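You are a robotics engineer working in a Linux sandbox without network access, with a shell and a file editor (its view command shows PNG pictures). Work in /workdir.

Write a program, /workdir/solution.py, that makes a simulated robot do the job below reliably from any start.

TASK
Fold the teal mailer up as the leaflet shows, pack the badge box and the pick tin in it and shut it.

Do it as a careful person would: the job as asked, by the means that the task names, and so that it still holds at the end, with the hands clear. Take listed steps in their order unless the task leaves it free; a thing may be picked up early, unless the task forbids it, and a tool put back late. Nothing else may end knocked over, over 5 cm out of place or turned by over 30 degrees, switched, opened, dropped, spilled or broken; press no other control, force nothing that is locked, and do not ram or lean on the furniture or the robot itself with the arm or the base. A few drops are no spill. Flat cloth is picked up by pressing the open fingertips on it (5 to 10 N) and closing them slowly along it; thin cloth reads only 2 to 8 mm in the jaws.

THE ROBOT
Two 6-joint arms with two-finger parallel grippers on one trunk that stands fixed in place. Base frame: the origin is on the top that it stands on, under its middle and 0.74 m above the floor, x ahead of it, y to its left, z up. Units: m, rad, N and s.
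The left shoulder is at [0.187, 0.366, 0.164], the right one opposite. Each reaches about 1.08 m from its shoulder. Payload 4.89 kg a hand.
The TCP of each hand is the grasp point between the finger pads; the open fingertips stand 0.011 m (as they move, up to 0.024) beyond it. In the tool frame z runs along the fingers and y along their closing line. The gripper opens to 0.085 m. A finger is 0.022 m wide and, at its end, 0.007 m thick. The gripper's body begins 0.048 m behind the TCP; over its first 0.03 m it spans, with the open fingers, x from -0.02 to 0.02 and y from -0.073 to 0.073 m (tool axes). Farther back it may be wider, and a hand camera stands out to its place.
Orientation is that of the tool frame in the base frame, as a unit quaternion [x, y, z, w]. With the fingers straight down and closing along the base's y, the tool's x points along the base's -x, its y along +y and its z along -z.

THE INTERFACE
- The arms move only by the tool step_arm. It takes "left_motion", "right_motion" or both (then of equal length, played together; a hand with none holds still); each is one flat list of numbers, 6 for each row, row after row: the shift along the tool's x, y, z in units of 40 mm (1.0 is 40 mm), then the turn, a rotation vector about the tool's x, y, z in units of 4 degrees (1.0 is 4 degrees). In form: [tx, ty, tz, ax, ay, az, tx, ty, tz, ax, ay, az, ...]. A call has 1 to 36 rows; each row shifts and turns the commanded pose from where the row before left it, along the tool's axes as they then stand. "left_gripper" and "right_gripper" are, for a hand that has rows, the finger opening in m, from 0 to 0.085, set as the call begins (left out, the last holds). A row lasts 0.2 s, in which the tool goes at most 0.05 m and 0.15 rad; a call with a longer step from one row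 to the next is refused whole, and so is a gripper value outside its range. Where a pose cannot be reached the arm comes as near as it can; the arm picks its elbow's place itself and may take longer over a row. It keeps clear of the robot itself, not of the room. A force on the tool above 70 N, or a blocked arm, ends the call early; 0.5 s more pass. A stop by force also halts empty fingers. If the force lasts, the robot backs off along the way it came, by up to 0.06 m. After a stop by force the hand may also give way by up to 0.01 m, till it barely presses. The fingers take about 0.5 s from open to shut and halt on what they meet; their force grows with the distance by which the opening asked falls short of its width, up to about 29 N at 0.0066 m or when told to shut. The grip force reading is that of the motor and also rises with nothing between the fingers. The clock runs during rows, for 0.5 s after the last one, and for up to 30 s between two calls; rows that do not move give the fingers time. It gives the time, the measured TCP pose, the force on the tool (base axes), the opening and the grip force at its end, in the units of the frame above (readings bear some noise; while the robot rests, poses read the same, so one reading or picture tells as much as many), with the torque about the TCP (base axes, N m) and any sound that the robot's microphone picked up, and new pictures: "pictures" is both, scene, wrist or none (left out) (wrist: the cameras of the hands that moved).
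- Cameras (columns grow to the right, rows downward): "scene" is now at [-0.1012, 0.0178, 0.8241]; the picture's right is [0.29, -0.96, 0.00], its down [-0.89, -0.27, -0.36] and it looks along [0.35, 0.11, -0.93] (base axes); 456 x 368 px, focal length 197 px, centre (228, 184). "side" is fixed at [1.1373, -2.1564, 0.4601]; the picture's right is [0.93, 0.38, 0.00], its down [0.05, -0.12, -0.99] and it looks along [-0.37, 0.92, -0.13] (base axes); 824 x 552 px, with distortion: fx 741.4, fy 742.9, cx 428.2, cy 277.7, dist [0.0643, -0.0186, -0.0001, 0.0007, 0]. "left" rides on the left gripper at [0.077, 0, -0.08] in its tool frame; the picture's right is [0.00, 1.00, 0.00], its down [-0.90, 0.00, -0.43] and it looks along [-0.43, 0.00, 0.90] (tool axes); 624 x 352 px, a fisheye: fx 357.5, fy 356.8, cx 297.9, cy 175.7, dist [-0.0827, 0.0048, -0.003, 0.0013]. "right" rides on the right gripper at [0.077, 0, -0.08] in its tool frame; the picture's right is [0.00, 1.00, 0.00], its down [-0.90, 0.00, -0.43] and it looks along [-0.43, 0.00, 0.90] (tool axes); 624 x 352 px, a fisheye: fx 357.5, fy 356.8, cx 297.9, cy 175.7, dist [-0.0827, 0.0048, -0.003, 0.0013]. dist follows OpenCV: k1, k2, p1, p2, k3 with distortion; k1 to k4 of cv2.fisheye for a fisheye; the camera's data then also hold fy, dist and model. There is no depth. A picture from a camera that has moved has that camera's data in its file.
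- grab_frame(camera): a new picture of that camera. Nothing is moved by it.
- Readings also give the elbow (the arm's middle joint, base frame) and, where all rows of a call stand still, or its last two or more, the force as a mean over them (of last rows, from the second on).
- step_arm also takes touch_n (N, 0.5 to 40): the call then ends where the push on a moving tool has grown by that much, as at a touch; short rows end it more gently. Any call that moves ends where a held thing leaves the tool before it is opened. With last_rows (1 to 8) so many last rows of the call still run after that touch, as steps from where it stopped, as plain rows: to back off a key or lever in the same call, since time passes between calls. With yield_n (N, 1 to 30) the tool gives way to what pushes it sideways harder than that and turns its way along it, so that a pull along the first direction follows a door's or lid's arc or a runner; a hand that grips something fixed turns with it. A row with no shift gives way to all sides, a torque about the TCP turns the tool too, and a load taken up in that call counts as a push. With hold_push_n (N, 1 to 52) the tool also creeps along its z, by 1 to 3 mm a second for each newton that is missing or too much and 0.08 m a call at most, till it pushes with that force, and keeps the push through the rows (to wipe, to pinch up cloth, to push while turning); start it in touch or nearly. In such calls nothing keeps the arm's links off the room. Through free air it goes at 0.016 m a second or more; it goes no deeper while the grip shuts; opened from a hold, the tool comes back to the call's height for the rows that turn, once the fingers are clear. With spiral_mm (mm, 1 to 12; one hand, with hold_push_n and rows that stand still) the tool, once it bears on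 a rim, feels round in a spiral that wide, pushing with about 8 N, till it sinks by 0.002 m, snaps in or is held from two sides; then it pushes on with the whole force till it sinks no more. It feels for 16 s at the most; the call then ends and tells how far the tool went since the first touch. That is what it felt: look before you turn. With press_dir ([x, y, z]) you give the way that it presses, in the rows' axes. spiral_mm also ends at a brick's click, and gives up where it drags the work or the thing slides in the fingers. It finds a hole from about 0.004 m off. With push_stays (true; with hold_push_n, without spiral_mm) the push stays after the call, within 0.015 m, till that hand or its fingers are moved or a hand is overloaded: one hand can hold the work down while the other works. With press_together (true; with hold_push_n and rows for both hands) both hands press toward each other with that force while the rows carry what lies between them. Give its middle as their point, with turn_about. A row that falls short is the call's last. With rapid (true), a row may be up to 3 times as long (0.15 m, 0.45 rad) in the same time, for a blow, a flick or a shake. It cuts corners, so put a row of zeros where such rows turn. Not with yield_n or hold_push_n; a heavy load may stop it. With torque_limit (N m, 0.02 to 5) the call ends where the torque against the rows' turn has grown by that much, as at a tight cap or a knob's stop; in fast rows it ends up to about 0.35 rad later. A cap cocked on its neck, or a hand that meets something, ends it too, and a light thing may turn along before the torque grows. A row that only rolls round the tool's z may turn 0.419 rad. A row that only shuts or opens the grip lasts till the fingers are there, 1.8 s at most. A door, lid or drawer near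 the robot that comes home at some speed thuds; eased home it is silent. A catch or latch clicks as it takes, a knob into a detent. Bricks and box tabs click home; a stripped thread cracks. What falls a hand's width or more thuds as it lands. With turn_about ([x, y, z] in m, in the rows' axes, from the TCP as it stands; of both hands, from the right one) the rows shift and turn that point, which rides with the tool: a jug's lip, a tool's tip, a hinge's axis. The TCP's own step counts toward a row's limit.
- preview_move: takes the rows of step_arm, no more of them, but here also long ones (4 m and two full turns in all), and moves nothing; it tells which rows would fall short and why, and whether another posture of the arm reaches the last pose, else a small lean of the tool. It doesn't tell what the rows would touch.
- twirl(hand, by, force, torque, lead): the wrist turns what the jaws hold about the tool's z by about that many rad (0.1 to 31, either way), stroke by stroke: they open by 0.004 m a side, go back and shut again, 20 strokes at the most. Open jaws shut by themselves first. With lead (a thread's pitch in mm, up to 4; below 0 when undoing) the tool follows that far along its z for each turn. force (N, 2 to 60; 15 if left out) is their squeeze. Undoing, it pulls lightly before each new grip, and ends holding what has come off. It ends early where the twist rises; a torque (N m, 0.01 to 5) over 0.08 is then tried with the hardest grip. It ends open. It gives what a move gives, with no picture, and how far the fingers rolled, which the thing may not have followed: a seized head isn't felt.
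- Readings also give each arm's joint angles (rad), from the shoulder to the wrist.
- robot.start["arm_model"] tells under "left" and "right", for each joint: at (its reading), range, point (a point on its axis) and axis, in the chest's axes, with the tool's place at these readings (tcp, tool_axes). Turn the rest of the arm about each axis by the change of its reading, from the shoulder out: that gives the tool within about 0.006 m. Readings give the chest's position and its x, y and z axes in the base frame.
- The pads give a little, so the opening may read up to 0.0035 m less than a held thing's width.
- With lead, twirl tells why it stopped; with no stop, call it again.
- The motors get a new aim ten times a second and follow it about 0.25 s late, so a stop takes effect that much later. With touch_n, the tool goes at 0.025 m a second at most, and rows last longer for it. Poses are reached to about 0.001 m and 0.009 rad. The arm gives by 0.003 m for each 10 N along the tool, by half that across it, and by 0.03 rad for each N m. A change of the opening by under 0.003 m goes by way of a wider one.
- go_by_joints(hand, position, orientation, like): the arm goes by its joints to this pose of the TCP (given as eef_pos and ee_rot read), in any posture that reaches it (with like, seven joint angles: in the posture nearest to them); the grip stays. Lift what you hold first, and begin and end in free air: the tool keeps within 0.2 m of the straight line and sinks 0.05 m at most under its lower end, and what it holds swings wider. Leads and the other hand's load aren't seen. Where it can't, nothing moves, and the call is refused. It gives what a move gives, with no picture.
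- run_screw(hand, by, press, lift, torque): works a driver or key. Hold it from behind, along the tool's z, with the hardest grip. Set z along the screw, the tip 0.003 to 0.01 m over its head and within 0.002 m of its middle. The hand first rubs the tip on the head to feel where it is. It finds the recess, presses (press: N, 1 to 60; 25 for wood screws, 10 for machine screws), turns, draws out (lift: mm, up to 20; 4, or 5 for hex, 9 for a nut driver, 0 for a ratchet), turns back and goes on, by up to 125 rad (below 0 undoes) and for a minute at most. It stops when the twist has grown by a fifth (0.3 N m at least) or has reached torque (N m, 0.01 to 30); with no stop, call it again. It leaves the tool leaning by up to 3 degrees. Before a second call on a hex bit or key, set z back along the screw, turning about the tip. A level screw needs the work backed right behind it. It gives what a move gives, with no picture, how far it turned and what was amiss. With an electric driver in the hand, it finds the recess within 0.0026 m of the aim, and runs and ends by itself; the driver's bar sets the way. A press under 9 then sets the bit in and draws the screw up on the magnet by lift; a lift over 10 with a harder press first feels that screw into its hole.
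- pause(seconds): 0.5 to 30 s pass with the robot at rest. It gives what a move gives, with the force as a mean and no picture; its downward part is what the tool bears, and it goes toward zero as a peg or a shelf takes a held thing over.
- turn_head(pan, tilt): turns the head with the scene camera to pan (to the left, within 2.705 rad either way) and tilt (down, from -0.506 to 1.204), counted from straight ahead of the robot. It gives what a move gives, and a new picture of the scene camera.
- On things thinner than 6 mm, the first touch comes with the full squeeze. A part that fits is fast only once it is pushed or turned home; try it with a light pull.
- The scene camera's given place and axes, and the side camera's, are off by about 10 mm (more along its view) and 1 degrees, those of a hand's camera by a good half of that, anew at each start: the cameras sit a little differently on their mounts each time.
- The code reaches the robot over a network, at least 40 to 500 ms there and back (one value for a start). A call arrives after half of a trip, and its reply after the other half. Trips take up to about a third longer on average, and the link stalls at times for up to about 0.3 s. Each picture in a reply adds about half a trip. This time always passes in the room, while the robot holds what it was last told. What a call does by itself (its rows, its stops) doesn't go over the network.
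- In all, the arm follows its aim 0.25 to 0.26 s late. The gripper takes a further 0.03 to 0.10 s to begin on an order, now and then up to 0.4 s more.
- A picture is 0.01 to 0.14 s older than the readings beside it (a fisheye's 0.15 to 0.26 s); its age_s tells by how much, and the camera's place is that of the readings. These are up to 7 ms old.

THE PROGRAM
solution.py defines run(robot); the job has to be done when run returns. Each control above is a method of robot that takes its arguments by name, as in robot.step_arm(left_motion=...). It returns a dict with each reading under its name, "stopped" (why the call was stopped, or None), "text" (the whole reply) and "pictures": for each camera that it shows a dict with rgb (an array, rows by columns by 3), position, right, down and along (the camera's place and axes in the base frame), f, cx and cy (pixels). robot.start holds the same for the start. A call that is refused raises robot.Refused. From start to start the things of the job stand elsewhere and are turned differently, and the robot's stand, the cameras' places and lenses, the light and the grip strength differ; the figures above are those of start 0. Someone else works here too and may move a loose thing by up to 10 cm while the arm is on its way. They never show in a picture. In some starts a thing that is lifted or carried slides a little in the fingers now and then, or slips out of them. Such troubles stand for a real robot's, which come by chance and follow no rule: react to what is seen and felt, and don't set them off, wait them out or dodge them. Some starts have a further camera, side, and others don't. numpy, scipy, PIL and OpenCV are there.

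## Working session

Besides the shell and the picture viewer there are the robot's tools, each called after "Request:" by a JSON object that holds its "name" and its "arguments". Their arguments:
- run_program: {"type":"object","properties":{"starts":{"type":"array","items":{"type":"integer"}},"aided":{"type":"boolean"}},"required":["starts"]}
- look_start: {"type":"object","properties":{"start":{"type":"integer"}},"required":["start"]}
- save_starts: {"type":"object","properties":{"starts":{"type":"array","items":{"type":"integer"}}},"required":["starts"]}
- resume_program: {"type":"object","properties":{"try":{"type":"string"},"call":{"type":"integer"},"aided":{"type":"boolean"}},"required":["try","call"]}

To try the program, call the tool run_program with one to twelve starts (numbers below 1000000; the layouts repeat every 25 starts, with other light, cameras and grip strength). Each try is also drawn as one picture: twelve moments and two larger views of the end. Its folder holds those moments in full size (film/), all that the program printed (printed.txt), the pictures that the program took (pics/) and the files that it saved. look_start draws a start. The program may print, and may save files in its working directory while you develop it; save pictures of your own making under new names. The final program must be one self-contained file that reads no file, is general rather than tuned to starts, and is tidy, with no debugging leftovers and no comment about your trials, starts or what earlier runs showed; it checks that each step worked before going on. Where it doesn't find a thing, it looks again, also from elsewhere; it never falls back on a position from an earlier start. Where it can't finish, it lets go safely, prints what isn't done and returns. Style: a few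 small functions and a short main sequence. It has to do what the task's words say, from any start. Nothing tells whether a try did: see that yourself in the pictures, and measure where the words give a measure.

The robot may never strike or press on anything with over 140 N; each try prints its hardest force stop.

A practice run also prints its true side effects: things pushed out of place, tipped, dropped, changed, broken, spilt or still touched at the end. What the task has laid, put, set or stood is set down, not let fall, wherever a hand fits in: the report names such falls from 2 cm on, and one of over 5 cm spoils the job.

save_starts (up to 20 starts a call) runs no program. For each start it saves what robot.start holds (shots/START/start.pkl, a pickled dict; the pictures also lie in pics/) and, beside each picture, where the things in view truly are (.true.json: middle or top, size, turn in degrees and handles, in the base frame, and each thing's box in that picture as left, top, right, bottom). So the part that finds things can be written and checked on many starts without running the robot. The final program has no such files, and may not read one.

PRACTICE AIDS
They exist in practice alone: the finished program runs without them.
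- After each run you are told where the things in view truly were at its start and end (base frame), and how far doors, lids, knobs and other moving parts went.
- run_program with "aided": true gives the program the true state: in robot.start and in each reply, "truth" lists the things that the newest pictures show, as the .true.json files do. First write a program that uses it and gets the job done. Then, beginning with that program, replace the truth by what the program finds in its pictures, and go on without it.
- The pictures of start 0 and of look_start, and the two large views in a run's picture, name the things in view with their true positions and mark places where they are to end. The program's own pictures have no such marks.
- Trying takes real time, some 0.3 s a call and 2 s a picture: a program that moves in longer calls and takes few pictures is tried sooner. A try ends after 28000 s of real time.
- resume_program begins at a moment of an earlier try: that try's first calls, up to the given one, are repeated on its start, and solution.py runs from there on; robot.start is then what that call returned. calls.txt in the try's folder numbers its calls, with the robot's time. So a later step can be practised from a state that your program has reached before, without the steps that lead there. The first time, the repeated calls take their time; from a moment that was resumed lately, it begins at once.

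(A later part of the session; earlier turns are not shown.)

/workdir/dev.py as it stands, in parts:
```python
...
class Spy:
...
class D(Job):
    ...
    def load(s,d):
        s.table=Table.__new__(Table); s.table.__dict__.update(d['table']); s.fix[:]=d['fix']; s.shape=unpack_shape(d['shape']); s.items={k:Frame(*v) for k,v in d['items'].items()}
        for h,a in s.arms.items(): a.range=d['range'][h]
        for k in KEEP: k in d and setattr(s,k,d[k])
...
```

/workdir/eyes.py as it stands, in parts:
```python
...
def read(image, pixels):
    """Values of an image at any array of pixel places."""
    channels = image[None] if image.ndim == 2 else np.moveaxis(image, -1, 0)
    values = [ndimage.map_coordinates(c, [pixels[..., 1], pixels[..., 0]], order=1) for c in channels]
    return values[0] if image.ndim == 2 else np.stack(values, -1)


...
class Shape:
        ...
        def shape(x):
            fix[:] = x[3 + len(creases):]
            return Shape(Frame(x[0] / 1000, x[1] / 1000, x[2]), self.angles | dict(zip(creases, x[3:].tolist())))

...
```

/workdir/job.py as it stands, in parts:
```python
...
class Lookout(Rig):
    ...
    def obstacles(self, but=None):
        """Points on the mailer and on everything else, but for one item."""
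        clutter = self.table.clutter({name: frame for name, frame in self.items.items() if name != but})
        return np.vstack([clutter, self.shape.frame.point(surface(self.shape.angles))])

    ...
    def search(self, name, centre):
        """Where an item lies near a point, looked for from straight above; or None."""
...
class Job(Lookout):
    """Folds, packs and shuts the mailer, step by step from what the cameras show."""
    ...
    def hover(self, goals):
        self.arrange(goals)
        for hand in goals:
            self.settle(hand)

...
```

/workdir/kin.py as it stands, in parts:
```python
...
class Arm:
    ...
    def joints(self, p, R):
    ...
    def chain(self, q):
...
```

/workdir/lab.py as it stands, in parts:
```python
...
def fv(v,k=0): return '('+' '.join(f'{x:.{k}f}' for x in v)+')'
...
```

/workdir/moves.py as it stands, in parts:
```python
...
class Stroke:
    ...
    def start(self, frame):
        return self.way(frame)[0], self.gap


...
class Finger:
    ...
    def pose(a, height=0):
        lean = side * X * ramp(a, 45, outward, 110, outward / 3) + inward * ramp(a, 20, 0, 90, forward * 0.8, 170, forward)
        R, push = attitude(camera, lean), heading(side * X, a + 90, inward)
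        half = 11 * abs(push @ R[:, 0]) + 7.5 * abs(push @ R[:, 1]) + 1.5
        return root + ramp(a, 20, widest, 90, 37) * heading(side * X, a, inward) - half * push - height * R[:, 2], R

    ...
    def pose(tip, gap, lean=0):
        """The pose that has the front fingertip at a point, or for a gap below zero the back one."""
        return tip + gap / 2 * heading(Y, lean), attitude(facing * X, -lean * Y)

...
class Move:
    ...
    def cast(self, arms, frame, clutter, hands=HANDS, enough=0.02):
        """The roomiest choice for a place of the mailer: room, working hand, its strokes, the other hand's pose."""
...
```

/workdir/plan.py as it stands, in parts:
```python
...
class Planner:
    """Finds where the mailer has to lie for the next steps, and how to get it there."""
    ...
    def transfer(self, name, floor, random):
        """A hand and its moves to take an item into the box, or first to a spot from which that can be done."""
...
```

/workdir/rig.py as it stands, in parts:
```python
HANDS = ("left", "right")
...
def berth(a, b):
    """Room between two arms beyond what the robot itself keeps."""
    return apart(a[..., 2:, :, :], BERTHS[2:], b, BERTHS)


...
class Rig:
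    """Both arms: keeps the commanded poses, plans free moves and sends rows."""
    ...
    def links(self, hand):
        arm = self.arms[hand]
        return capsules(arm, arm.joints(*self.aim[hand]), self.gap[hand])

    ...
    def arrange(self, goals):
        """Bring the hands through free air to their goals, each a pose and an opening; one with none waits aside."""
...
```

```bash
cd /workdir; cat > tmp/w2.py <<'E'
import glob,re,sys
for d in sorted(sum((glob.glob(a) for a in sys.argv[1:]),[])):
    P=open(d+'/printed.txt').read().splitlines(); L=open(d+'/log.txt').read().split('=== call '); A={}; steps={p.split()[0]:p.split()[1] for p in P if re.match(r'\d+ ',p)}
    for b in L[1:]:
        ls=b.splitlines(); st=steps.get(ls[0],'?'); m=st[-1]; hist=[]; click=0
        for l in ls:
            if 'heard' in l: click+=l.count('click')
            if l.startswith('  fit') or re.match(r'\s+\d+ \S+ [lr]',l):
                for k,v in re.findall(r'(\S+)=(-?\d+)',l): A[k]=int(v)
                g=re.match(r'\s+\d+ (\d+) [lr]!? \((\S+) (\S+) (\S+)\) g(\d+) F\((\S+) (\S+) (\S+)\)',l)
                if g: hist.append(([int(x) for x in g.groups()],dict(A)))
        if st.startswith('wall'):
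            k=[i for i,h in enumerate(hist) if h[0][4]==85]
            if not k or k[0]<4: continue
            k=k[0]; t=lambda i:'%d/%d'%(hist[i][1].get('t'+m,0),hist[i][1].get('i'+m,0)); a=hist[k-2][1]
            print(f"{d[5:8]} {d[14:]:5s}{ls[0]:4s} n={len(hist):2d} FB {a['F']} {a['B']} t/i",t(k-4),t(k-3),t(k-2),'Fz',hist[k-3][0][7],hist[k-2][0][7],'z',hist[k-2][0][3],'set',t(k-1),'| lock',*[t(i) for i in range(k+4,min(k+11,len(hist)))],'clicks',click)
E
python tmp/w2.py 'runs/08[0-2]_*'
```

```text
080 0    290  n=30 FB 83 84 t/i 15/69 82/33 90/30 Fz 20 24 z 61 set 50/36 | lock 73/54 78/61 82/72 85/80 76/94 70/110 86/94 clicks 2
080 0    383  n=26 FB 85 84 t/i 15/63 89/33 94/33 Fz 18 18 z 61 set 54/35 | lock 76/50 84/55 90/62 90/73 80/89 71/103 92/89 clicks 2
080 1    295  n=30 FB 82 84 t/i 23/58 81/32 86/32 Fz 23 21 z 61 set 49/30 | lock 72/54 76/63 78/75 78/85 73/98 69/111 84/96 clicks 2
080 1    388  n=26 FB 84 84 t/i 15/67 88/31 94/31 Fz 20 19 z 61 set 54/35 | lock 76/50 83/55 91/61 86/75 71/104 71/110 93/87 clicks 2
080 2    248  n=30 FB 88 84 t/i 16/68 88/32 95/32 Fz 19 20 z 61 set 55/36 | lock 77/51 82/60 88/66 91/72 76/94 72/108 89/91 clicks 2
080 2    300  n=26 FB 87 84 t/i 14/64 73/43 95/33 Fz 15 14 z 61 set 54/36 | lock 75/51 83/58 90/64 90/72 74/99 74/108 93/88 clicks 2
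080 20   295  n=30 FB 88 81 t/i 15/65 78/37 82/33 Fz 20 19 z 62 set 46/37 | lock 67/57 70/68 70/81 68/98 68/109 68/114 80/101 clicks 2
080 4    325  n=30 FB 84 85 t/i 15/70 82/37 87/32 Fz 18 18 z 62 set 49/38 | lock 70/54 77/60 82/70 82/80 78/91 70/110 85/95 clicks 2
080 4    378  n=26 FB 83 84 t/i 15/63 78/39 91/36 Fz 13 15 z 61 set 52/36 | lock 76/52 84/58 90/65 90/73 77/93 72/108 92/88 clicks 2
082 1024 300  n=30 FB 86 88 t/i 15/63 86/38 96/35 Fz 12 16 z 61 set 55/35 | lock 77/49 84/56 91/61 91/70 84/82 75/96 72/101 clicks 0
082 1024 351  n=23 FB 88 86 t/i 57/59 47/74 44/74 Fz 16 17 z 62 set 51/57 | lock 62/64 69/71 75/78 80/87 77/92 71/110 85/95 clicks 2
082 1024 393  n=26 FB 86 86 t/i 15/66 90/35 96/35 Fz 17 16 z 61 set 55/35 | lock 76/50 82/55 92/61 94/68 83/84 83/84 83/84 clicks 0
082 1024 442  n=19 FB 86 86 t/i 62/53 47/73 44/73 Fz 20 20 z 61 set 56/48 | lock 69/58 76/65 84/71 84/80 73/100 71/109 91/90 clicks 2
082 103  329  n=30 FB 88 82 t/i 15/68 79/35 79/35 Fz 21 22 z 62 set 45/35 | lock 68/56 72/66 72/78 72/93 72/102 69/111 73/107 clicks 0
082 103  411  n=23 FB 88 81 t/i 46/70 36/82 36/82 Fz 23 21 z 62 set 41/65 | lock 52/74 55/85 60/93 64/102 67/108 67/113 72/108 clicks 0
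082 103  455  n=23 FB 88 88 t/i 46/69 38/83 38/83 Fz 20 19 z 62 set 41/66 | lock 51/75 56/82 62/92 66/100 66/108 69/111 88/92 clicks 2
082 103  499  n=26 FB 86 86 t/i 21/59 93/32 93/32 Fz 18 18 z 61 set 54/32 | lock 82/47 90/53 96/59 96/66 77/94 69/111 92/88 clicks 2
082 1106 274  n=30 FB 86 83 t/i 19/70 82/31 87/24 Fz 19 22 z 61 set 49/35 | lock 70/55 72/66 77/75 80/86 71/102 68/112 87/94 clicks 2
082 1106 331  n=26 FB 84 85 t/i 38/44 91/24 91/24 Fz 18 19 z 61 set 53/24 | lock 88/40 95/47 95/59 95/67 78/101 78/101 93/87 clicks 2
082 1213 281  n=30 FB 82 83 t/i 16/69 82/35 86/35 Fz 20 19 z 62 set 49/35 | lock 72/51 72/65 72/78 72/98 72/101 68/112 72/108 clicks 0
082 1213 333  n=23 FB 88 87 t/i 50/66 38/81 38/81 Fz 18 17 z 61 set 44/63 | lock 55/70 60/79 66/88 70/96 70/104 70/111 89/91 clicks 2
082 1213 417  n=26 FB 86 83 t/i 15/65 86/29 89/29 Fz 20 20 z 61 set 51/35 | lock 74/54 76/65 87/69 90/74 75/97 69/111 93/87 clicks 2
082 309  306  n=30 FB 82 84 t/i 15/69 83/35 90/35 Fz 20 19 z 61 set 52/35 | lock 68/57 72/68 77/75 81/84 72/100 69/111 80/100 clicks 2
082 309  378  n=26 FB 84 84 t/i 16/69 83/34 88/34 Fz 18 17 z 60 set 51/37 | lock 74/51 82/57 88/64 88/76 72/102 69/111 84/96 clicks 2
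082 410  287  n=30 FB 82 85 t/i 15/63 81/38 88/35 Fz 15 17 z 61 set 49/38 | lock 72/53 75/63 80/72 84/80 78/90 72/108 86/94 clicks 2
082 410  359  n=26 FB 84 85 t/i 27/53 94/27 94/27 Fz 18 17 z 61 set 54/27 | lock 84/40 92/44 94/57 94/66 89/75 86/80 86/80 clicks 0
082 410  407  n=19 FB 85 86 t/i 63/51 48/70 48/70 Fz 17 18 z 61 set 55/45 | lock 70/56 76/62 84/68 88/75 82/85 74/97 72/103 clicks 0
082 410  447  n=19 FB 86 85 t/i 56/59 42/78 40/80 Fz 19 18 z 61 set 50/58 | lock 61/64 68/72 75/78 80/85 73/100 73/109 94/87 clicks 2
082 511  343  n=30 FB 83 84 t/i 16/68 83/33 91/33 Fz 21 20 z 61 set 52/36 | lock 72/51 75/61 75/74 75/87 75/95 70/109 82/98 clicks 2
082 511  416  n=26 FB 85 85 t/i 15/61 90/36 94/36 Fz 15 17 z 61 set 54/36 | lock 77/50 85/55 91/62 94/68 86/80 80/88 80/88 clicks 0
082 511  465  n=19 FB 85 85 t/i 60/55 52/68 47/73 Fz 15 16 z 62 set 54/50 | lock 67/60 74/66 81/73 85/80 77/94 71/109 93/88 clicks 2
082 617  315  n=30 FB 82 84 t/i 16/66 83/36 87/36 Fz 15 17 z 62 set 50/36 | lock 66/57 71/68 76/76 80/87 74/97 69/111 83/98 clicks 2
082 617  388  n=26 FB 84 83 t/i 17/67 93/32 93/32 Fz 18 22 z 61 set 53/32 | lock 77/49 84/55 92/60 92/72 83/84 80/88 90/88 clicks 2
082 718  326  n=30 FB 81 85 t/i 18/65 52/51 78/37 Fz 29 23 z 62 set 42/34 | lock 69/54 69/68 73/78 73/93 69/110 69/110 73/108 clicks 0
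082 718  383  n=23 FB 87 87 t/i 45/69 37/84 37/84 Fz 16 14 z 61 set 40/63 | lock 51/76 55/85 60/94 64/103 66/108 66/112 82/98 clicks 2
082 718  447  n=26 FB 85 84 t/i 14/63 86/34 93/34 Fz 18 15 z 61 set 53/37 | lock 75/52 83/58 91/65 85/80 73/100 69/111 91/89 clicks 2
082 819  287  n=30 FB 88 85 t/i 16/68 88/34 96/34 Fz 17 17 z 61 set 55/34 | lock 78/50 83/56 89/65 86/76 76/95 70/110 87/94 clicks 2
082 819  355  n=26 FB 86 84 t/i 15/60 88/35 93/35 Fz 14 16 z 61 set 54/35 | lock 77/52 84/58 90/68 85/81 70/110 76/104 91/90 clicks 2
082 920  329  n=30 FB 77 88 t/i 14/74 73/35 75/32 Fz 24 25 z 63 set 43/38 | lock 64/63 69/70 69/86 62/104 62/113 62/117 72/108 clicks 0
082 920  384  n=23 FB 88 88 t/i 46/71 38/84 38/84 Fz 19 19 z 62 set 40/64 | lock 50/77 55/87 59/94 62/103 62/111 65/115 91/90 clicks 2
```

```bash
cd /workdir; cat > tmp/h1.py <<'E'
import glob,re,sys,numpy as np
rows=[]
for d in sorted(sum((glob.glob(a) for a in sys.argv[1:]),[])):
    L=open(d+'/log.txt').read().split('=== call '); fr=None
    for b in L[1:]:
        ls=b.splitlines(); h=[l for l in ls if re.match(r'\s+\d+ - [lr] ',l)]
        pl=re.search(r"plan \d+ \('\((.*?)\)', '\((.*?)\)', '\((.*?)\)'",b)
        if fr and pl and len(h)>1:
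            g=[re.match(r'\s+\d+ - ([lr]) \((.*?)\) g\d+ F\((.*?)\)',x).groups() for x in h[:2]]; v=lambda s:np.array(s.split(),float)
            p0,p1,F=v(g[0][1]),v(g[1][1]),v(g[1][2]); c,s=np.cos(np.radians(fr[2])),np.sin(np.radians(fr[2])); R=np.array([[c,-s],[s,c]])
            w=np.array(fr[:2])+R@p0[:2]/1000-[0.06,0.42 if g[0][0]=='l' else -0.42]; r=np.linalg.norm(w); u=R.T@w/r; n=np.array([-u[1],u[0]])*(1 if g[0][0]=='l' else -1); lean=v(pl.group(3))
            if F[2]>30: rows.append((r,F[:2]@u,F[:2]@n,(p1-p0)[:2]@u,(p1-p0)[:2]@n,lean@u,lean@n,p0[2]))
        m=re.search(r'now \((\S+) (\S+) (\S+)\)',b)
        if m: fr=[float(x) for x in m.groups()]
rows=np.array(rows); np.set_printoptions(precision=2,suppress=True,linewidth=160); print(len(rows))
for a,b in((0,.3),(.3,.4),(.4,.5),(.5,.6),(.6,.7),(.7,1)):
    k=(rows[:,0]>=a)&(rows[:,0]<b); k.any() and print(a,k.sum(),rows[k].mean(0),rows[k].std(0)[1:5])
A=np.c_[np.ones(len(rows)),rows[:,0]-.45,rows[:,5],rows[:,6]]
for i in(1,2,3,4): x=np.linalg.lstsq(A,rows[:,i],rcond=None)[0]; print(i,x,(A@x-rows[:,i]).std().round(2))
E
python tmp/h1.py 'runs/08[0-2]_*'
```

```text
203
0 8 [ 0.27 -8.53 -2.06  0.08  0.16  0.05 -0.18 12.38] [2.96 3.51 0.21 0.42]
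0.3 60 [ 0.35 -7.85 -4.62  0.38  0.02 -0.05  0.13 27.98] [1.9  2.28 0.66 0.45]
0.4 61 [ 0.45 -8.21 -4.21  0.42 -0.01 -0.06  0.12 29.97] [1.95 2.28 0.71 0.49]
0.5 61 [ 0.54 -9.83 -3.23  0.43  0.17 -0.08  0.11 20.48] [2.45 2.72 0.8  0.65]
0.6 10 [ 0.64 -8.78 -1.25  1.12  0.5   0.07  0.11 26.4 ] [5.72 2.28 1.93 0.83]
0.7 3 [ 0.71 -4.38 -0.84  2.39  1.18  0.08  0.17 48.67] [6.25 2.83 1.69 0.83]
1 [-9.04 -4.32 -2.06  3.51] 2.58
2 [-2.71  8.81  3.04 -8.49] 1.71
3 [0.47 2.09 0.53 0.09] 0.85
4 [0.09 1.32 0.21 0.13] 0.57
```

```bash
cd /workdir; python - <<'E'
import glob,re
for d in sorted(glob.glob('runs/08[0-2]_*')):
    P=open(d+'/printed.txt').read().splitlines(); L=open(d+'/log.txt').read().split('=== call '); steps={p.split()[0]:p for p in P if re.match(r'\d+ ',p)}
    for a,b in zip(L,L[1:]):
        ls=b.splitlines(); p=steps.get(ls[0],'? ?')
        m=re.search(r'\d+ 0 [lr] \(\S+ \S+ 2\d\d\).*',b)
        if m and 'wall' in p:
            tr=re.findall(r'true (.*)',a)[-1]; now=re.findall(r'now (.*)',a)[-1]; f=lambda s:' '.join(re.findall(r'(?:B|lid|tuck)=\S+',re.sub(r'eB\S+','',s)))
            print(d[9:],ls[0],ls[2][:8],'true',f(tr),'| est',f(now),'|',m.group(0)[4:70])
E
```

```text
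start0 290   plan 0 true B=76 tuck=11 | est B=76 tuck=10 | 0 r (-43 102 245) g0 F(0 1 -0) B=87 
start1 295   plan 0 true B=73 tuck=10 | est B=73 tuck=12 | 0 r (-45 102 246) g0 F(0 -0 0) B=87 
start2 248   plan 0 true B=72 tuck=11 | est B=72 tuck=13 | 0 l (44 103 244) g0 F(-0 -0 -0) B=87 M(-1 -2 -0 0)
start20 295   plan 1 true B=84 tuck=10 | est B=83 tuck=12 | 0 r (44 101 245) g0 F(-0 0 -0) B=88 
start4 325   plan 0 true B=77 tuck=12 | est B=76 tuck=14 | 0 l (46 102 247) g0 F(-0 -0 0) B=87 
start1024 300   plan 0 true B=65 tuck=11 | est B=65 tuck=12 | 0 l (44 102 246) g0 F(-0 -0 0) B=88 M(2 -1 0 0)
start1024 351   plan 0 true B=86 tuck=12 | est B=87 tuck=13 | 0 l (45 101 244) g0 F(0 -0 1)  M(1 -2 0 0)
start103 329   plan 0 true B=70 tuck=10 | est B=70 tuck=12 | 0 l (44 102 244) g0 F(1 -0 -1) B=82 eB-=85 M(0 -2 0 0)
start103 411   plan 0 true B=81 tuck=11 | est B=81 tuck=13 | 0 l (46 101 244) g0 F(-1 1 0)  M(0 -2 -0 0)
start103 455   plan 0 true B=81 tuck=11 | est B=81 tuck=13 | 0 l (44 100 245) g0 F(0 0 0) B=88 
start1106 274   plan 0 true B=74 tuck=10 | est B=73 tuck=12 | 0 l (43 103 244) g0 F(1 0 1) B=87 
start1213 281   plan 0 true B=74 tuck=11 | est B=73 tuck=13 | 0 r (-44 103 245) g0 F(0 -0 0) B=87 M(-2 1 0 0)
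start1213 333   plan 0 true B=82 tuck=12 | est B=82 tuck=15 | 0 r (-45 101 244) g0 F(-0 1 0) B=87 eB-=83 
start309 306   plan 0 true B=73 tuck=11 | est B=73 tuck=13 | 0 r (-45 100 246) g0 F(0 1 0) B=88 
start410 287   plan 0 true B=73 tuck=11 | est B=73 tuck=13 | 0 r (-46 101 246) g0 F(-1 -0 -0) B=88 M(2 -1 -0 0)
start511 343   plan 0 true B=70 tuck=11 | est B=70 tuck=12 | 0 r (-45 102 246) g0 F(-0 -1 0) B=88 
start617 315   plan 0 true B=74 tuck=12 | est B=73 tuck=13 | 0 l (46 103 244) g0 F(0 -1 -0) B=88 
start718 326   plan 0 true B=75 tuck=11 | est B=74 tuck=11 | 0 r (45 101 246) g0 F(-0 -0 1) B=87 
start718 383   plan 0 true B=82 tuck=12 | est B=82 tuck=13 | 0 r (45 100 245) g0 F(0 -1 -1) B=87 
start819 287   plan 0 true B=74 tuck=9 | est B=73 tuck=10 | 0 r (-45 104 245) g0 F(0 -0 0) B=88 
start920 329   plan 1 true B=70 tuck=11 | est B=70 tuck=10 | 0 r (44 102 243) g0 F(-1 -0 -1) B=88 
start920 384   plan 1 true B=84 tuck=12 | est B=83 tuck=13 | 0 r (45 99 245) g0 F(-1 -1 0) B=88 
```

```bash
cd /workdir; python - <<'E'
import glob,re
for d in sorted(glob.glob('runs/07[4-9]_*'))+sorted(glob.glob('runs/08[0-2]_*')):
    try: P=open(d+'/printed.txt').read().splitlines(); L=open(d+'/log.txt').read().split('=== call ')
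    except Exception: continue
    steps={p.split()[0]:p for p in P if re.match(r'\d+ ',p)}
    for b in L[1:]:
        ls=b.splitlines(); p=steps.get(ls[0],'? ?')
        if p.split()[1] in('bend','shut','press','reopen'): print(d[5:],ls[2][:8],p[:110],'|',*[x for l in ls if re.match(r'\s+\d+ 2 ',l) for x in re.findall(r'(?:tuck|lid|B)=\S+',l)])
E
awk "/=== call 641\$/{f=1;print;next} /=== call/{f=0} f" runs/082_start718/log.txt | cut -c1-150;  awk "/ bend /{print \$1}" runs/082_start1213/printed.txt | while read k; do awk "/=== call $k\$/,0" runs/082_start1213/log.txt | cut -c1-150; done
```

```text
076_start4   plan 0 519 bend r53 MOVED? err(-0.2 -0.1 0.0) B92/88 -> 82% (91) err(-0.2 6.8 0.0) w+101/97 lid-7/1 -> 80% (175) err( | tuck=97
076_start4   plan 0 553 shut r23 -> 92% (42 0) err(-1.0 0.8 0.3) lid122/93 -> 92% (84 0) err(-1.4 0.7 0.2) lid122/93 tuck53/86 ->  | tuck=98
081_start2   plan 0 508 bend r51 -> 85% (67) err(0.2 1.9 0.3) tuck56/59 tuck=56 | tuck=103
081_start2   plan 0 532 shut r28 -> 77% (4 61) err(0.9 2.2 0.3) -> 79% (58 94) err(0.1 2.4 0.2) tuck70/67 lid34/37 lid=34 tuck=70 | tuck=102
081_start2   plan 0 565 shut r33 [the right hand stopped: stopped in row 15 (right hand): the force on the tool changed by as much |
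081_start2   plan 0 593 shut r33 [the right hand stopped: stopped in row 15 (right hand): the force on the tool changed by as much |
081_start2   plan 0 627 shut r33 [the right hand stopped: stopped in row 15 (right hand): the force on the tool changed by as much |
081_start2   plan 0 654 shut r33 [the right hand stopped: stopped in row 15 (right hand): the force on the tool changed by as much |
081_start2   plan 0 682 shut r32 [the right hand stopped: stopped in row 22 (right hand): the force on the tool changed by as much |
082_start1213   plan 0 579 bend r52 -> 85% (76) err(1.1 -0.5 -0.2) tuck=59 | tuck=107
082_start1213   plan 0 603 shut r31 -> 95% (42 0) err(1.0 -0.3 -0.0) lid=91 tuck=88 | lid=67 tuck=99
082_start511   plan 2 613 bend r52 -> 84% (25) err(-0.5 1.1 -0.1) tuck=35 | tuck=76
082_start511   plan 2 639 bend r48 -> 83% (25) err(-0.3 0.8 0.1) tuck=36 | tuck=76
082_start511   plan 2 665 bend r48 -> 84% (26) err(-0.1 1.3 -0.1) tuck=37 | lid=-3 tuck=77
082_start511   plan 2 689 bend r48 -> 84% (26) err(-0.2 1.6 0.2) tuck=36 | lid=-2 tuck=76
082_start511   plan 2 713 bend r48 -> 83% (25) err(0.0 1.0 0.1) tuck=37 | lid=-2 tuck=77
082_start511   plan 2 736 bend r48 -> 85% (25) err(-0.1 1.1 -0.0) tuck=37 | lid=-2 tuck=77
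082_start718   plan 2 641 bend l23 -> 74% (26) err(0.4 -0.3 0.0) tuck31/35 F82/85 tuck=31 | tuck=78
082_start718   plan 2 666 bend l16 -> 79% (27) err(0.0 -0.1 0.3) F82/85 tuck=32 | tuck=75
082_start718   plan 2 692 bend l18 -> 78% (27) err(-0.5 -0.2 0.1) F82/85 tuck=31 | tuck=75
082_start718   plan 2 717 bend l17 -> 74% (26) err(0.3 -0.2 0.2) F82/85 tuck=32 | tuck=76
082_start718   plan 2 744 bend l16 -> 80% (26) err(-0.3 -0.8 -0.0) F82/85 tuck=32 | tuck=75
082_start718   plan 2 771 bend l17 -> 77% (26) err(0.1 0.1 -0.3) F82/85 tuck=35 | tuck=76
=== call 641
l23
  plan 2 ('(78 -15 64)', '(1.0 0.0 -0.2)', '(0.21 -0.00)')
  651 - r (80 -15 69) g0 F(-1 -0 -2)  
  652 - r (78 -15 62) g0 F(7 4 40)  
  653 0 l (-20 70 184) g70 F(0 0 -1)  
  654 1 l (-21 69 185) g3 F(0 0 -1) tuck=7 
  656 2 l (-21 49 170) g3 F(-2 -1 2) tuck=78 
  657 3 l (-21 52 175) g3 F(-1 0 4) tuck=63 
  658 4 l (-23 7 205) g40 F(0 0 -1) lid=1 tuck=35 
-> 74% (26) err(0.4 -0.3 0.0) tuck31/35 F82/85
  fit 1.4s true F=85 B=84 tuck=35 eF+=89 w+=93 t+=93 eF-=89 eB-=89 w-=95 o-=90 t-=94 i-=85
  now (0.318 0.051 -136) F=82 B=86 tuck=31 w+=94 w-=96 L+ L- t=1310 cpu=2
=== call 579
r52
  plan 0 ('(78 -5 64)', '(1.0 0.0 -0.2)', '(0.21 -0.00)')
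  588 - l (77 -5 68) g0 F(0 0 1)  
  589 - l (77 -6 62) g0 F(-1 9 40)  
  590 0 r (-22 71 185) g70 F(0 1 -1)  
  591 1 r (-22 71 184) g3 F(-1 -0 0) eB+=91 eF+=91 tuck=8 
  593 2 r (-21 48 158) g3 F(-1 -1 0) tuck=107 
  594 3 r (-22 52 174) g3 F(-1 -0 3) tuck=64 
  595 4 r (-22 9 204) g40 F(-0 -0 1)  
-> 85% (76) err(1.1 -0.5 -0.2)
  fit 1.4s true B=85 tuck=62 eF+=89 w+=94 o+=90 t+=92 i+=87 eF-=89 w-=98 o-=90 t-=93 i-=86
  now (0.305 -0.003 91) F=85 B=85 tuck=59 w+=94 w-=99 L+ L- t=1214 cpu=2
=== call 603
r31
  plan 0 ('(86 -5 64)', '(1.0 0.0 -0.2)', '(0.21 -0.00)')
  614 - l (86 -5 68) g0 F(0 -0 0)  
  615 - l (84 -5 60) g0 F(2 10 41)  
  616 0 r (0 47 155) g50 F(-1 0 3) lid=8 tuck=101 
    stopped: stopped in row 9 (right hand): the held thing left the tool; the commanded pose is now the measured one
  618 1 r (-0 -25 79) g34 F(0 -4 4) B=88 lid=70 tuck=112 
    stopped: stopped in row 5 (right hand): the held thing left the tool; the commanded pose is now the measured one
  620 2 r (-0 -28 88) g34 F(0 -1 2) lid=67 tuck=99 
  621 3 r (1 -45 77) g65 F(2 2 2) lid=76 
  623 4 r (0 -46 59) g65 F(0 -1 4) B=92 lid=91 tuck=88 M(-2 -1 -1 0)
  624 5 r (-0 -42 136) g65 F(1 1 0)  M(-2 -1 -1 0)
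-> 95% (42 0) err(1.0 -0.3 -0.0)
  fit 2.3s true F=86 B=92 lid=91 eF+=89 w+=94 o+=90 t+=92 i+=87 eF-=89 w-=97 o-=90 t-=93 i-=86
  now (0.306 -0.004 90) F=85 B=92 lid=91 tuck=88 w+=94 w-=99 L+ L- t=1267 cpu=3
```

```bash
cd /workdir; show(){ awk "/=== call $2\$/{f=1;print;next} /=== call/{f=0} f" runs/082_start$1/log.txt | cut -c1-210 | tail -n +${3:-1} | head -${4:-40}; }; grep -h "\[" runs/082_start{511,920,103,1024,410,1106,1213,309,819,718}/printed.txt | grep -v "pack\|wall\|Not done\|^\[" | cut -c1-200; show 617 206; show 511 $(grep "70 N" runs/082_start511/printed.txt | cut -d' ' -f1); grep " e[FB][+-] " runs/082_start920/printed.txt runs/082_start103/printed.txt | cut -c1-170; show 103 252
```

```text
299 eB- r19 [the right hand stopped: stopped in row 20 (left hand): the force on the tool passed its limit at 70 N (the rea] -> 95% (19) err(0.2 0.6 0.1) eF-80/84 eB-=62
176 eB+ r25 [the right hand stopped: stopped in row 3 (right hand): the force on the tool changed by as much as was asked; ] -> 95% (26) err(0.6 0.4 0.1) eB+=-11
230 slide l41 MOVED? err(12.4 -0.3 -2.6) [the mailer has been moved] -> 94% () err(0.8 -0.7 -0.2) (0.178 -0.083 -148)
=== call 206
l27
  plan 1 ('(-50 5 5)', '(0.7 0.7 0.2)', '(-0.15 -0.15)')
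  216 - r (-50 5 9) g0 F(0 -1 0)  
  217 - r (-50 6 4) g0 F(3 11 43)  
  218 0 l (93 -93 20) g0 F(1 0 0)  
    stopped: stopped in row 14 (right hand): the force on the tool passed its limit at 70 N (the readings are from after the stop); the commanded pose is now the m
  219 1 l! (106 -26 23) g0 F(0 0 -0) F=90 eF+=39 M(-9 9 5 0)
[the left hand stopped: stopped in row 14 (right hand): the force on the tool passed its limit at 70 N (the rea]
-> 96% (7) err(0.3 0.0 -0.0)
  fit 2.0s true F=88 B=74 tuck=12 eF+=32 eF-=-11 eB-=81
  now (0.217 -0.078 137) F=86 B=74 tuck=14 eF+=32 eB+=-15 eF-=-10 eB-=79 t=537 cpu=3
=== call 299
r19
  plan 1 ('(50 -15 3)', '(1.0 0.0 0.0)', '(-0.00 -0.00)')
  309 - l (49 -16 8) g0 F(-1 -1 -1)  
  310 - l (49 -16 2) g0 F(12 1 42) F=87 
  311 0 r (-92 96 21) g0 F(-0 0 0)  
    stopped: stopped in row 20 (left hand): the force on the tool passed its limit at 70 N (the readings are from after the stop); the commanded pose is now the me
  312 1 r! (-60 26 26) g0 F(-1 -1 -1) eB-=103 eF-=86 M(24 3 -0 0)
[the right hand stopped: stopped in row 20 (left hand): the force on the tool passed its limit at 70 N (the rea]
-> 95% (19) err(0.2 0.6 0.1) eF-80/84
  fit 2.0s true F=87 B=77 tuck=11 eF+=88 eB+=80 eF-=84
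  now (0.261 -0.109 119) F=86 B=76 tuck=13 eF+=86 eB+=80 eF-=80 eB-=62 t=737 cpu=3
runs/082_start920/printed.txt:176 eB+ r25 [the right hand stopped: stopped in row 3 (right hand): the force on the tool changed by as much as was asked; ] -> 95% (26) err
runs/082_start920/printed.txt:199 eB+ r28 -> 94% (20) err(0.4 0.2 0.0) eB+=82
runs/082_start920/printed.txt:221 eF+ r25 -> 88% (9) err(0.3 0.1 -0.4) eF+=6
runs/082_start920/printed.txt:244 eF+ r19 -> 94% (8) err(1.0 -0.0 -0.3) eF+=88
runs/082_start920/printed.txt:268 eF- l6 -> 92% (7) err(1.2 -0.0 -0.0) eF+87/62 eF-85/88 eF-=85
runs/082_start920/printed.txt:308 eB- r17 -> 87% (19) err(0.9 0.9 -0.1) eF+87/63 eB-=81
runs/082_start103/printed.txt:177 eB- r13 -> 95% (27) err(0.2 1.7 0.3) eB-=87
runs/082_start103/printed.txt:231 eB+ l29 -> 89% (23) err(-0.9 1.1 0.0) eB+=90
runs/082_start103/printed.txt:252 eF+ l29 -> 96% (8) err(-0.4 1.4 -0.1) eF+=14
runs/082_start103/printed.txt:288 eF+ l33 -> 96% (9) err(-0.7 1.7 0.1) eF+80/84 eF+=80
runs/082_start103/printed.txt:309 eF- r59 -> 96% (7) err(-0.2 2.0 0.1) eF-=81
=== call 252
l29
  plan 0 ('(-50 -15 5)', '(-0.7 0.7 -0.2)', '(-0.15 0.15)')
  260 - r (-50 -15 9) g0 F(-0 0 0)  
  261 - r (-50 -14 4) g0 F(-12 -4 40)  
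  262 0 l (93 -90 21) g0 F(-1 1 -0) F=88 
  263 1 l (48 -30 23) g0 F(4 -1 6) F=98 eF+=18 M(-12 21 17 0)
  264 2 l (110 -15 90) g0 F(-0 0 0) F=88 eF+=12 M(-10 23 19 0)
-> 96% (8) err(-0.4 1.4 -0.1)
  fit 2.2s true F=88 B=67 tuck=10 eF+=12 eF-=-12
  now (0.247 0.131 66) F=86 B=66 tuck=8 eF+=14 eB+=89 eF-=-12 eB-=88 t=633 cpu=3
```

```bash
cd /workdir; show(){ awk "/=== call $2\$/{f=1;print;next} /=== call/{f=0} f" runs/082_start$1/log.txt | cut -c1-190 | tail -n +${3:-1} | head -${4:-40}; }; show 920 176; show 920 221; show 920 268; show 103 288; python - <<'E'
import glob,re
for d in sorted(glob.glob('/workdir/runs/08[0-2]_*')):
    P=open(d+'/printed.txt').read().splitlines(); L=open(d+'/log.txt').read().split('=== call '); steps={p.split()[0]:p for p in P if re.match(r'\d+ ',p)}; o=[]
    for a,b in zip(L,L[1:]):
        ls=b.splitlines(); p=steps.get(ls[0],'? ?'); st=p.split()[1]
        if st.startswith('eF'):
            tr=re.findall(r'true (.*)',a); F=tr and re.findall(r'(?<!e)F=(\d+)',tr[-1]); s1=[l for l in ls if re.match(r'\s+\d+ 1 ',l)]
            o.append(f"p{ls[2].split()[1]} F{F and F[0]}>"+(' '.join(re.findall(r'(?:(?<!e)F|'+re.escape(st)+r')=\S+',s1[0])) if s1 else ''))
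    print(d[23:],' | '.join(o))
E
```

```text
=== call 176
r25
  plan 2 ('(-50 5 5)', '(-0.0 -1.0 -0.0)', '(-0.36 0.00)')
  187 - l (-50 5 10) g0 F(-0 2 0) B=85 
  188 - l (-50 5 3) g0 F(-6 10 41)  
  189 0 r! (102 89 28) g0 F(4 -0 1) w+=3 
[the right hand stopped: stopped in row 3 (right hand): the force on the tool changed by as much as was asked; ]
-> 95% (26) err(0.6 0.4 0.1)
  fit 2.4s true F=88 B=85 tuck=11 eF+=-12 eB+=-12 eF-=-12
  now (0.327 -0.120 -10) F=86 B=85 tuck=12 eF+=-12 eB+=-11 eF-=-11 eB-=-13 t=485 cpu=3
=== call 221
r25
  plan 1 ('(-50 5 5)', '(-0.0 -1.0 -0.0)', '(-0.36 0.00)')
  232 - l (-50 5 10) g0 F(-1 -0 0)  
  233 - l (-50 5 3) g0 F(-6 10 41)  
  234 0 r (91 -94 22) g0 F(0 -0 0)  
  235 1 r (48 -33 21) g0 F(-1 -1 1) F=112 eF+=2 M(-8 14 11 0)
  236 2 r (113 -17 90) g0 F(-0 0 -0) F=88 eF+=6 M(-8 14 12 0)
-> 88% (9) err(0.3 0.1 -0.4)
  fit 2.2s true F=88 B=76 tuck=11 eF+=6 eB+=83 eF-=-12
  now (0.321 -0.105 1) F=86 B=75 tuck=11 eF+=6 eB+=82 eF-=-11 eB-=-12 t=571 cpu=3
=== call 268
l6
  plan 0 ('(25 -15 7)', '(0.0 1.0 0.3)', '(0.25 -0.25)')
  277 - r (25 -16 11) g0 F(-0 1 2) F=81 eF+=69 
  278 - r (26 -16 5) g0 F(-9 1 40) eF+=42 
  279 0 l (-95 -93 22) g0 F(-0 0 0)  
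  280 1 l (-46 -33 21) g0 F(-0 0 0) eF-=166 
  281 2 l (-109 -18 91) g0 F(-1 -1 0) eF-=88 
-> 92% (7) err(1.2 -0.0 -0.0) eF+87/62 eF-85/88
  fit 2.2s true F=80 B=76 tuck=11 eF+=62 eB+=83 eF-=88 eB-=-11
  now (0.321 -0.102 4) F=80 B=75 tuck=11 eF+=87 eB+=83 eF-=85 eB-=-12 t=691 cpu=5
=== call 288
l33
  plan 0 ('(-50 -15 6)', '(-1.0 -0.0 -0.1)', '(-0.15 0.15)')
  297 - r (-50 -14 9) g0 F(1 -0 1)  
  298 - r (-50 -14 3) g0 F(-7 6 41)  M(1 -2 -0 0)
  299 0 l (106 -82 21) g0 F(-0 -1 0)  M(1 -2 -0 0)
  300 1 l (48 -30 22) g0 F(0 0 0) F=79 eF+=159 
  301 2 l (111 -15 90) g0 F(1 0 -0) eF+=84 
-> 96% (9) err(-0.7 1.7 0.1) eF+80/84
  fit 2.0s true F=79 B=70 tuck=10 eF+=84 eF-=-12
  now (0.286 0.095 84) F=77 B=69 tuck=12 eF+=80 eB+=88 eF-=-12 eB-=88 t=734 cpu=3
0 p2 F73>eF+=164 | p0 F75>eF-=161
1 p2 F75>eF+=162 | p1 F75>eF-=164 | p2 F83>eF+=164
11 p2 F70>F=74 eF-=160
2 p0 F72>F=76 eF+=168 | p0 F76>F=79 eF-=164
20 p1 F70>F=64 eF+=172 | p0 F70>F=78 eF-=166
4 p0 F67>F=74 eF+=170 | p0 F74>eF-=166
2 
1024 p0 F72>F=79 eF-=165 | p2 F88>F=79 eF+=156
103 p0 F88>F=98 eF+=18 | p0 F88>F=79 eF+=159 | p0 F79>eF-=159
1106 p2 F88>F=77 eF+=158 | p2 F76>eF-=164
1213 p2 F70>F=74 eF+=162 | p0 F73>F=76 eF-=162 | p2 F86>eF+=167
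205 
309 p0 F71>eF+=172 | p0 F88>F=81 eF-=158
410 p3 F73>F=77 eF+=167 | p1 F86>F=75 eF-=158
511 p0 F71>F=76 eF+=166 | p0 F88>F=80 eF-=159
617 p1 F76>F=90 eF+=39 | p3 F88>F=80 eF+=159 | p2 F80>F=75 eF-=159
718 p0 F71>F=78 eF-=168 | p0 F88>F=81 eF+=160
819 p2 F72>F=76 eF+=162 | p0 F75>F=78 eF-=165
920 p1 F85>F=112 eF+=2 | p0 F88>F=78 eF+=163 | p0 F78>eF-=166
```

```bash
cd /workdir; mkdir -p tmp/v7; cp kin.py rig.py model.py moves.py eyes.py table.py plan.py job.py dev.py tmp/v7/; cat solution.py; cp solution.py tmp/solution_dev.py; cat > solution.py <<'E'
exec(open('/workdir/dev.py').read())
def run(robot):
    d=pickle.load(open('/workdir/runs/082_start1024/state0530.pkl','rb'))
    spy=Spy(robot); j=Job(spy); aim=dict(j.aim); last=j.last; gap=dict(j.gap); D.load(j,d); goal={h:(j.aim[h],j.gap[h]) for h in HANDS}; j.aim,j.last,j.gap=aim,last,gap
    old=Rig.follow
    def follow(s,hand,way,gap=None,**k):
        why=old(s,hand,way,gap,**k); out=[]
        for h in HANDS:
            q=np.array(s.last[h+'_joint angles'])[[0,1,3,4,5,6]]; m=s.arms[h].joints(*s.pose(h)); P,_=s.arms[h].chain(m)
            out+=[h[0],fv(np.degrees(m)),'elbow off %.0f'%(1000*min(np.linalg.norm(P[i]-s.last[h+'_elbow']) for i in(2,3)))]
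        print(spy.n,hand,len(way),why,*out,'berth %.0f'%(1000*berth(s.links('left'),s.links('right'))),'|',s.last['text'].split('\n')[0][:200] if why else '')
        return why
    Rig.follow=follow
    j.things=j.obstacles()
    for seed in (0,1):
        j.random=np.random.default_rng(seed)
        try:
            j.things=j.obstacles(); j.arrange(goal); print('at start')
            pl=Planner(j.arms,j.table,j.items,j.shape.frame,j.shape.angles)
            hand,pick,put,_=pl.transfer('badge box',3,j.random)
            place,j.things=j.items['badge box'],j.obstacles('badge box')
            plan=pick.cast(j.arms,place,j.things,[hand])[2]
            j.hover({hand:plan[0].start(place)}); print('hovering')
        except Stuck as e: print(e)
    print('search',j.search('badge box',place.origin))
E
```

```text
import os
os.environ.update(OMP_NUM_THREADS='1',OPENBLAS_NUM_THREADS='1')
exec(open('/workdir/dev.py').read())
def run(robot): dev_run(robot)
```

Request:
{"name": "run_program", "arguments": {"starts": [1024], "aided": true}}

```text
start 1024: the program ran to its end; ended at 61 s after 18 calls; force stops 0; side effects: none; picture: runs/083_start1024/film.png
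truly, at the start (base frame, m): teal mailer middle [0.194, 0.071, 0.002], turned 125.0 degrees; badge box middle [0.15, -0.263, 0.009], turned -165.0 degrees; teal mailer inside top [0.191, 0.069, 0.003], turned 125.0 degrees; pick tin middle [0.283, 0.316, 0.008], turned -57.0 degrees; teal mailer left inner wall middle [0.297, -0.075, 0.002], turned to 0.0 degrees (shut 90.0, open 0.0); teal mailer left front ear middle [0.32, 0.033, 0.002], turned to -0.0 degrees (shut 90.0, open 0.0); teal mailer left wall top middle [0.278, -0.048, 0.002], turned to 0.0 degrees (shut 90.0, open 0.0); teal mailer left outer wall middle [0.259, -0.021, 0.002], turned to -0.0 degrees (shut 90.0, open 0.0)
truly, at the end (base frame, m): teal mailer middle [0.194, 0.071, 0.002], turned 125.0 degrees; badge box middle [0.15, -0.263, 0.009], turned -165.0 degrees; teal mailer inside top [0.191, 0.069, 0.003], turned 125.0 degrees; pick tin middle [0.283, 0.316, 0.008], turned -57.0 degrees; teal mailer left inner wall middle [0.297, -0.075, 0.002], turned to 0.0 degrees (shut 90.0, open 0.0); teal mailer left wall top middle [0.278, -0.048, 0.002], turned to 0.0 degrees (shut 90.0, open 0.0); teal mailer left back ear middle [0.188, -0.059, 0.002], turned to 0.0 degrees (shut 90.0, open 0.0); teal mailer left outer wall middle [0.259, -0.021, 0.002], turned to -0.0 degrees (shut 90.0, open 0.0); teal mailer left lid wing middle [0.115, -0.099, 0.002], turned to 0.0 degrees (shut 90.0, open 0.0); teal mailer left front ear middle [0.32, 0.033, 0.002], turned to -0.0 degrees (shut 90.0, open 0.0); teal mailer back wall middle [0.127, 0.024, 0.002], turned to -0.0 degrees (shut 90.0, open 0.0); teal mailer lid middle [0.062, -0.022, 0.002], turned to -0.0 degrees (shut 90.0, open 0.0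); teal mailer front wall middle [0.261, 0.118, 0.002], turned to 0.0 degrees (shut 90.0, open 0.0); teal mailer tuck flap middle [-0.001, -0.066, 0.002], turned to -0.0 degrees (shut 90.0, open 0.0); teal mailer right back ear middle [0.069, 0.109, 0.002], turned to 0.0 degrees (shut 90.0, open 0.0)
truly, parts that move: teal mailer left inner wall turns from 90 (shut) to 0 (open) degrees: 0 at the start, 0 to 0 on the way, 0 at the end; teal mailer left front ear turns from 90 (shut) to 0 (open) degrees: -0 at the start, -0 to -0 on the way, -0 at the end; teal mailer left wall top turns from 90 (shut) to 0 (open) degrees: 0 at the start, 0 to 0 on the way, 0 at the end; teal mailer left outer wall turns from 90 (shut) to 0 (open) degrees: -0 at the start, -0 to -0 on the way, -0 at the end; teal mailer front wall turns from 90 (shut) to 0 (open) degrees: 0 at the start, 0 to 0 on the way, 0 at the end; teal mailer left back ear turns from 90 (shut) to 0 (open) degrees: 0 at the start, 0 to 0 on the way, 0 at the end; teal mailer right front ear turns from 90 (shut) to 0 (open) degrees: -0 at the start, -0 to -0 on the way, -0 at the end; teal mailer left lid wing turns from 90 (shut) to 0 (open) degrees: 0 at the start, 0 to 0 on the way, 0 at the end
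1 left 21 None l (19 5 87 79 67 -119) elbow off 8 r (17 8 85 92 90 17) elbow off 7 berth 77 | 
2 right 23 None l (19 5 87 79 67 -119) elbow off 8 r (-4 -5 94 68 74 -145) elbow off 9 berth 197 | 
at start
3 left 22 None l (68 46 58 104 90 -137) elbow off 8 r (-3 -5 94 69 74 -144) elbow off 6 berth 1 | 
4 right 24 None l (68 46 58 104 90 -137) elbow off 9 r (5 -12 75 63 90 -1) elbow off 8 berth 34 | 
5 left 1 None l (68 46 58 104 90 -137) elbow off 8 r (5 -12 75 63 90 -0) elbow off 8 berth 34 | 
hovering
6 left 15 None l (19 5 87 80 67 -119) elbow off 8 r (5 -12 75 63 90 -0) elbow off 7 berth 246 | 
7 left 1 None l (20 5 87 79 67 -119) elbow off 9 r (5 -12 75 63 90 -0) elbow off 8 berth 246 | 
8 right 20 None l (20 5 87 79 67 -119) elbow off 9 r (-4 -5 94 68 74 -145) elbow off 6 berth 197 | 
at start
9 left 24 None l (68 46 58 104 90 -137) elbow off 6 r (-4 -5 94 69 74 -144) elbow off 6 berth 1 | 
10 right 20 None l (68 46 58 104 90 -137) elbow off 6 r (5 -12 75 63 90 0) elbow off 5 berth 34 | 
11 left 1 None l (68 46 58 104 90 -137) elbow off 8 r (5 -12 75 63 90 -0) elbow off 5 berth 34 | 
hovering
13 left 42 None l (44 8 111 145 51 128) elbow off 6 r (5 -12 75 63 90 -0) elbow off 5 berth 133 | 
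14 left 1 None l (44 8 111 145 52 127) elbow off 6 r (5 -12 75 63 90 -0) elbow off 5 berth 129 | 
15 right 15 None l (44 8 111 145 52 127) elbow off 6 r (-79 -39 119 50 84 10) elbow off 9 berth 30 | 
search <<run_path>.Frame object at 0x7fb9a6416060>
```

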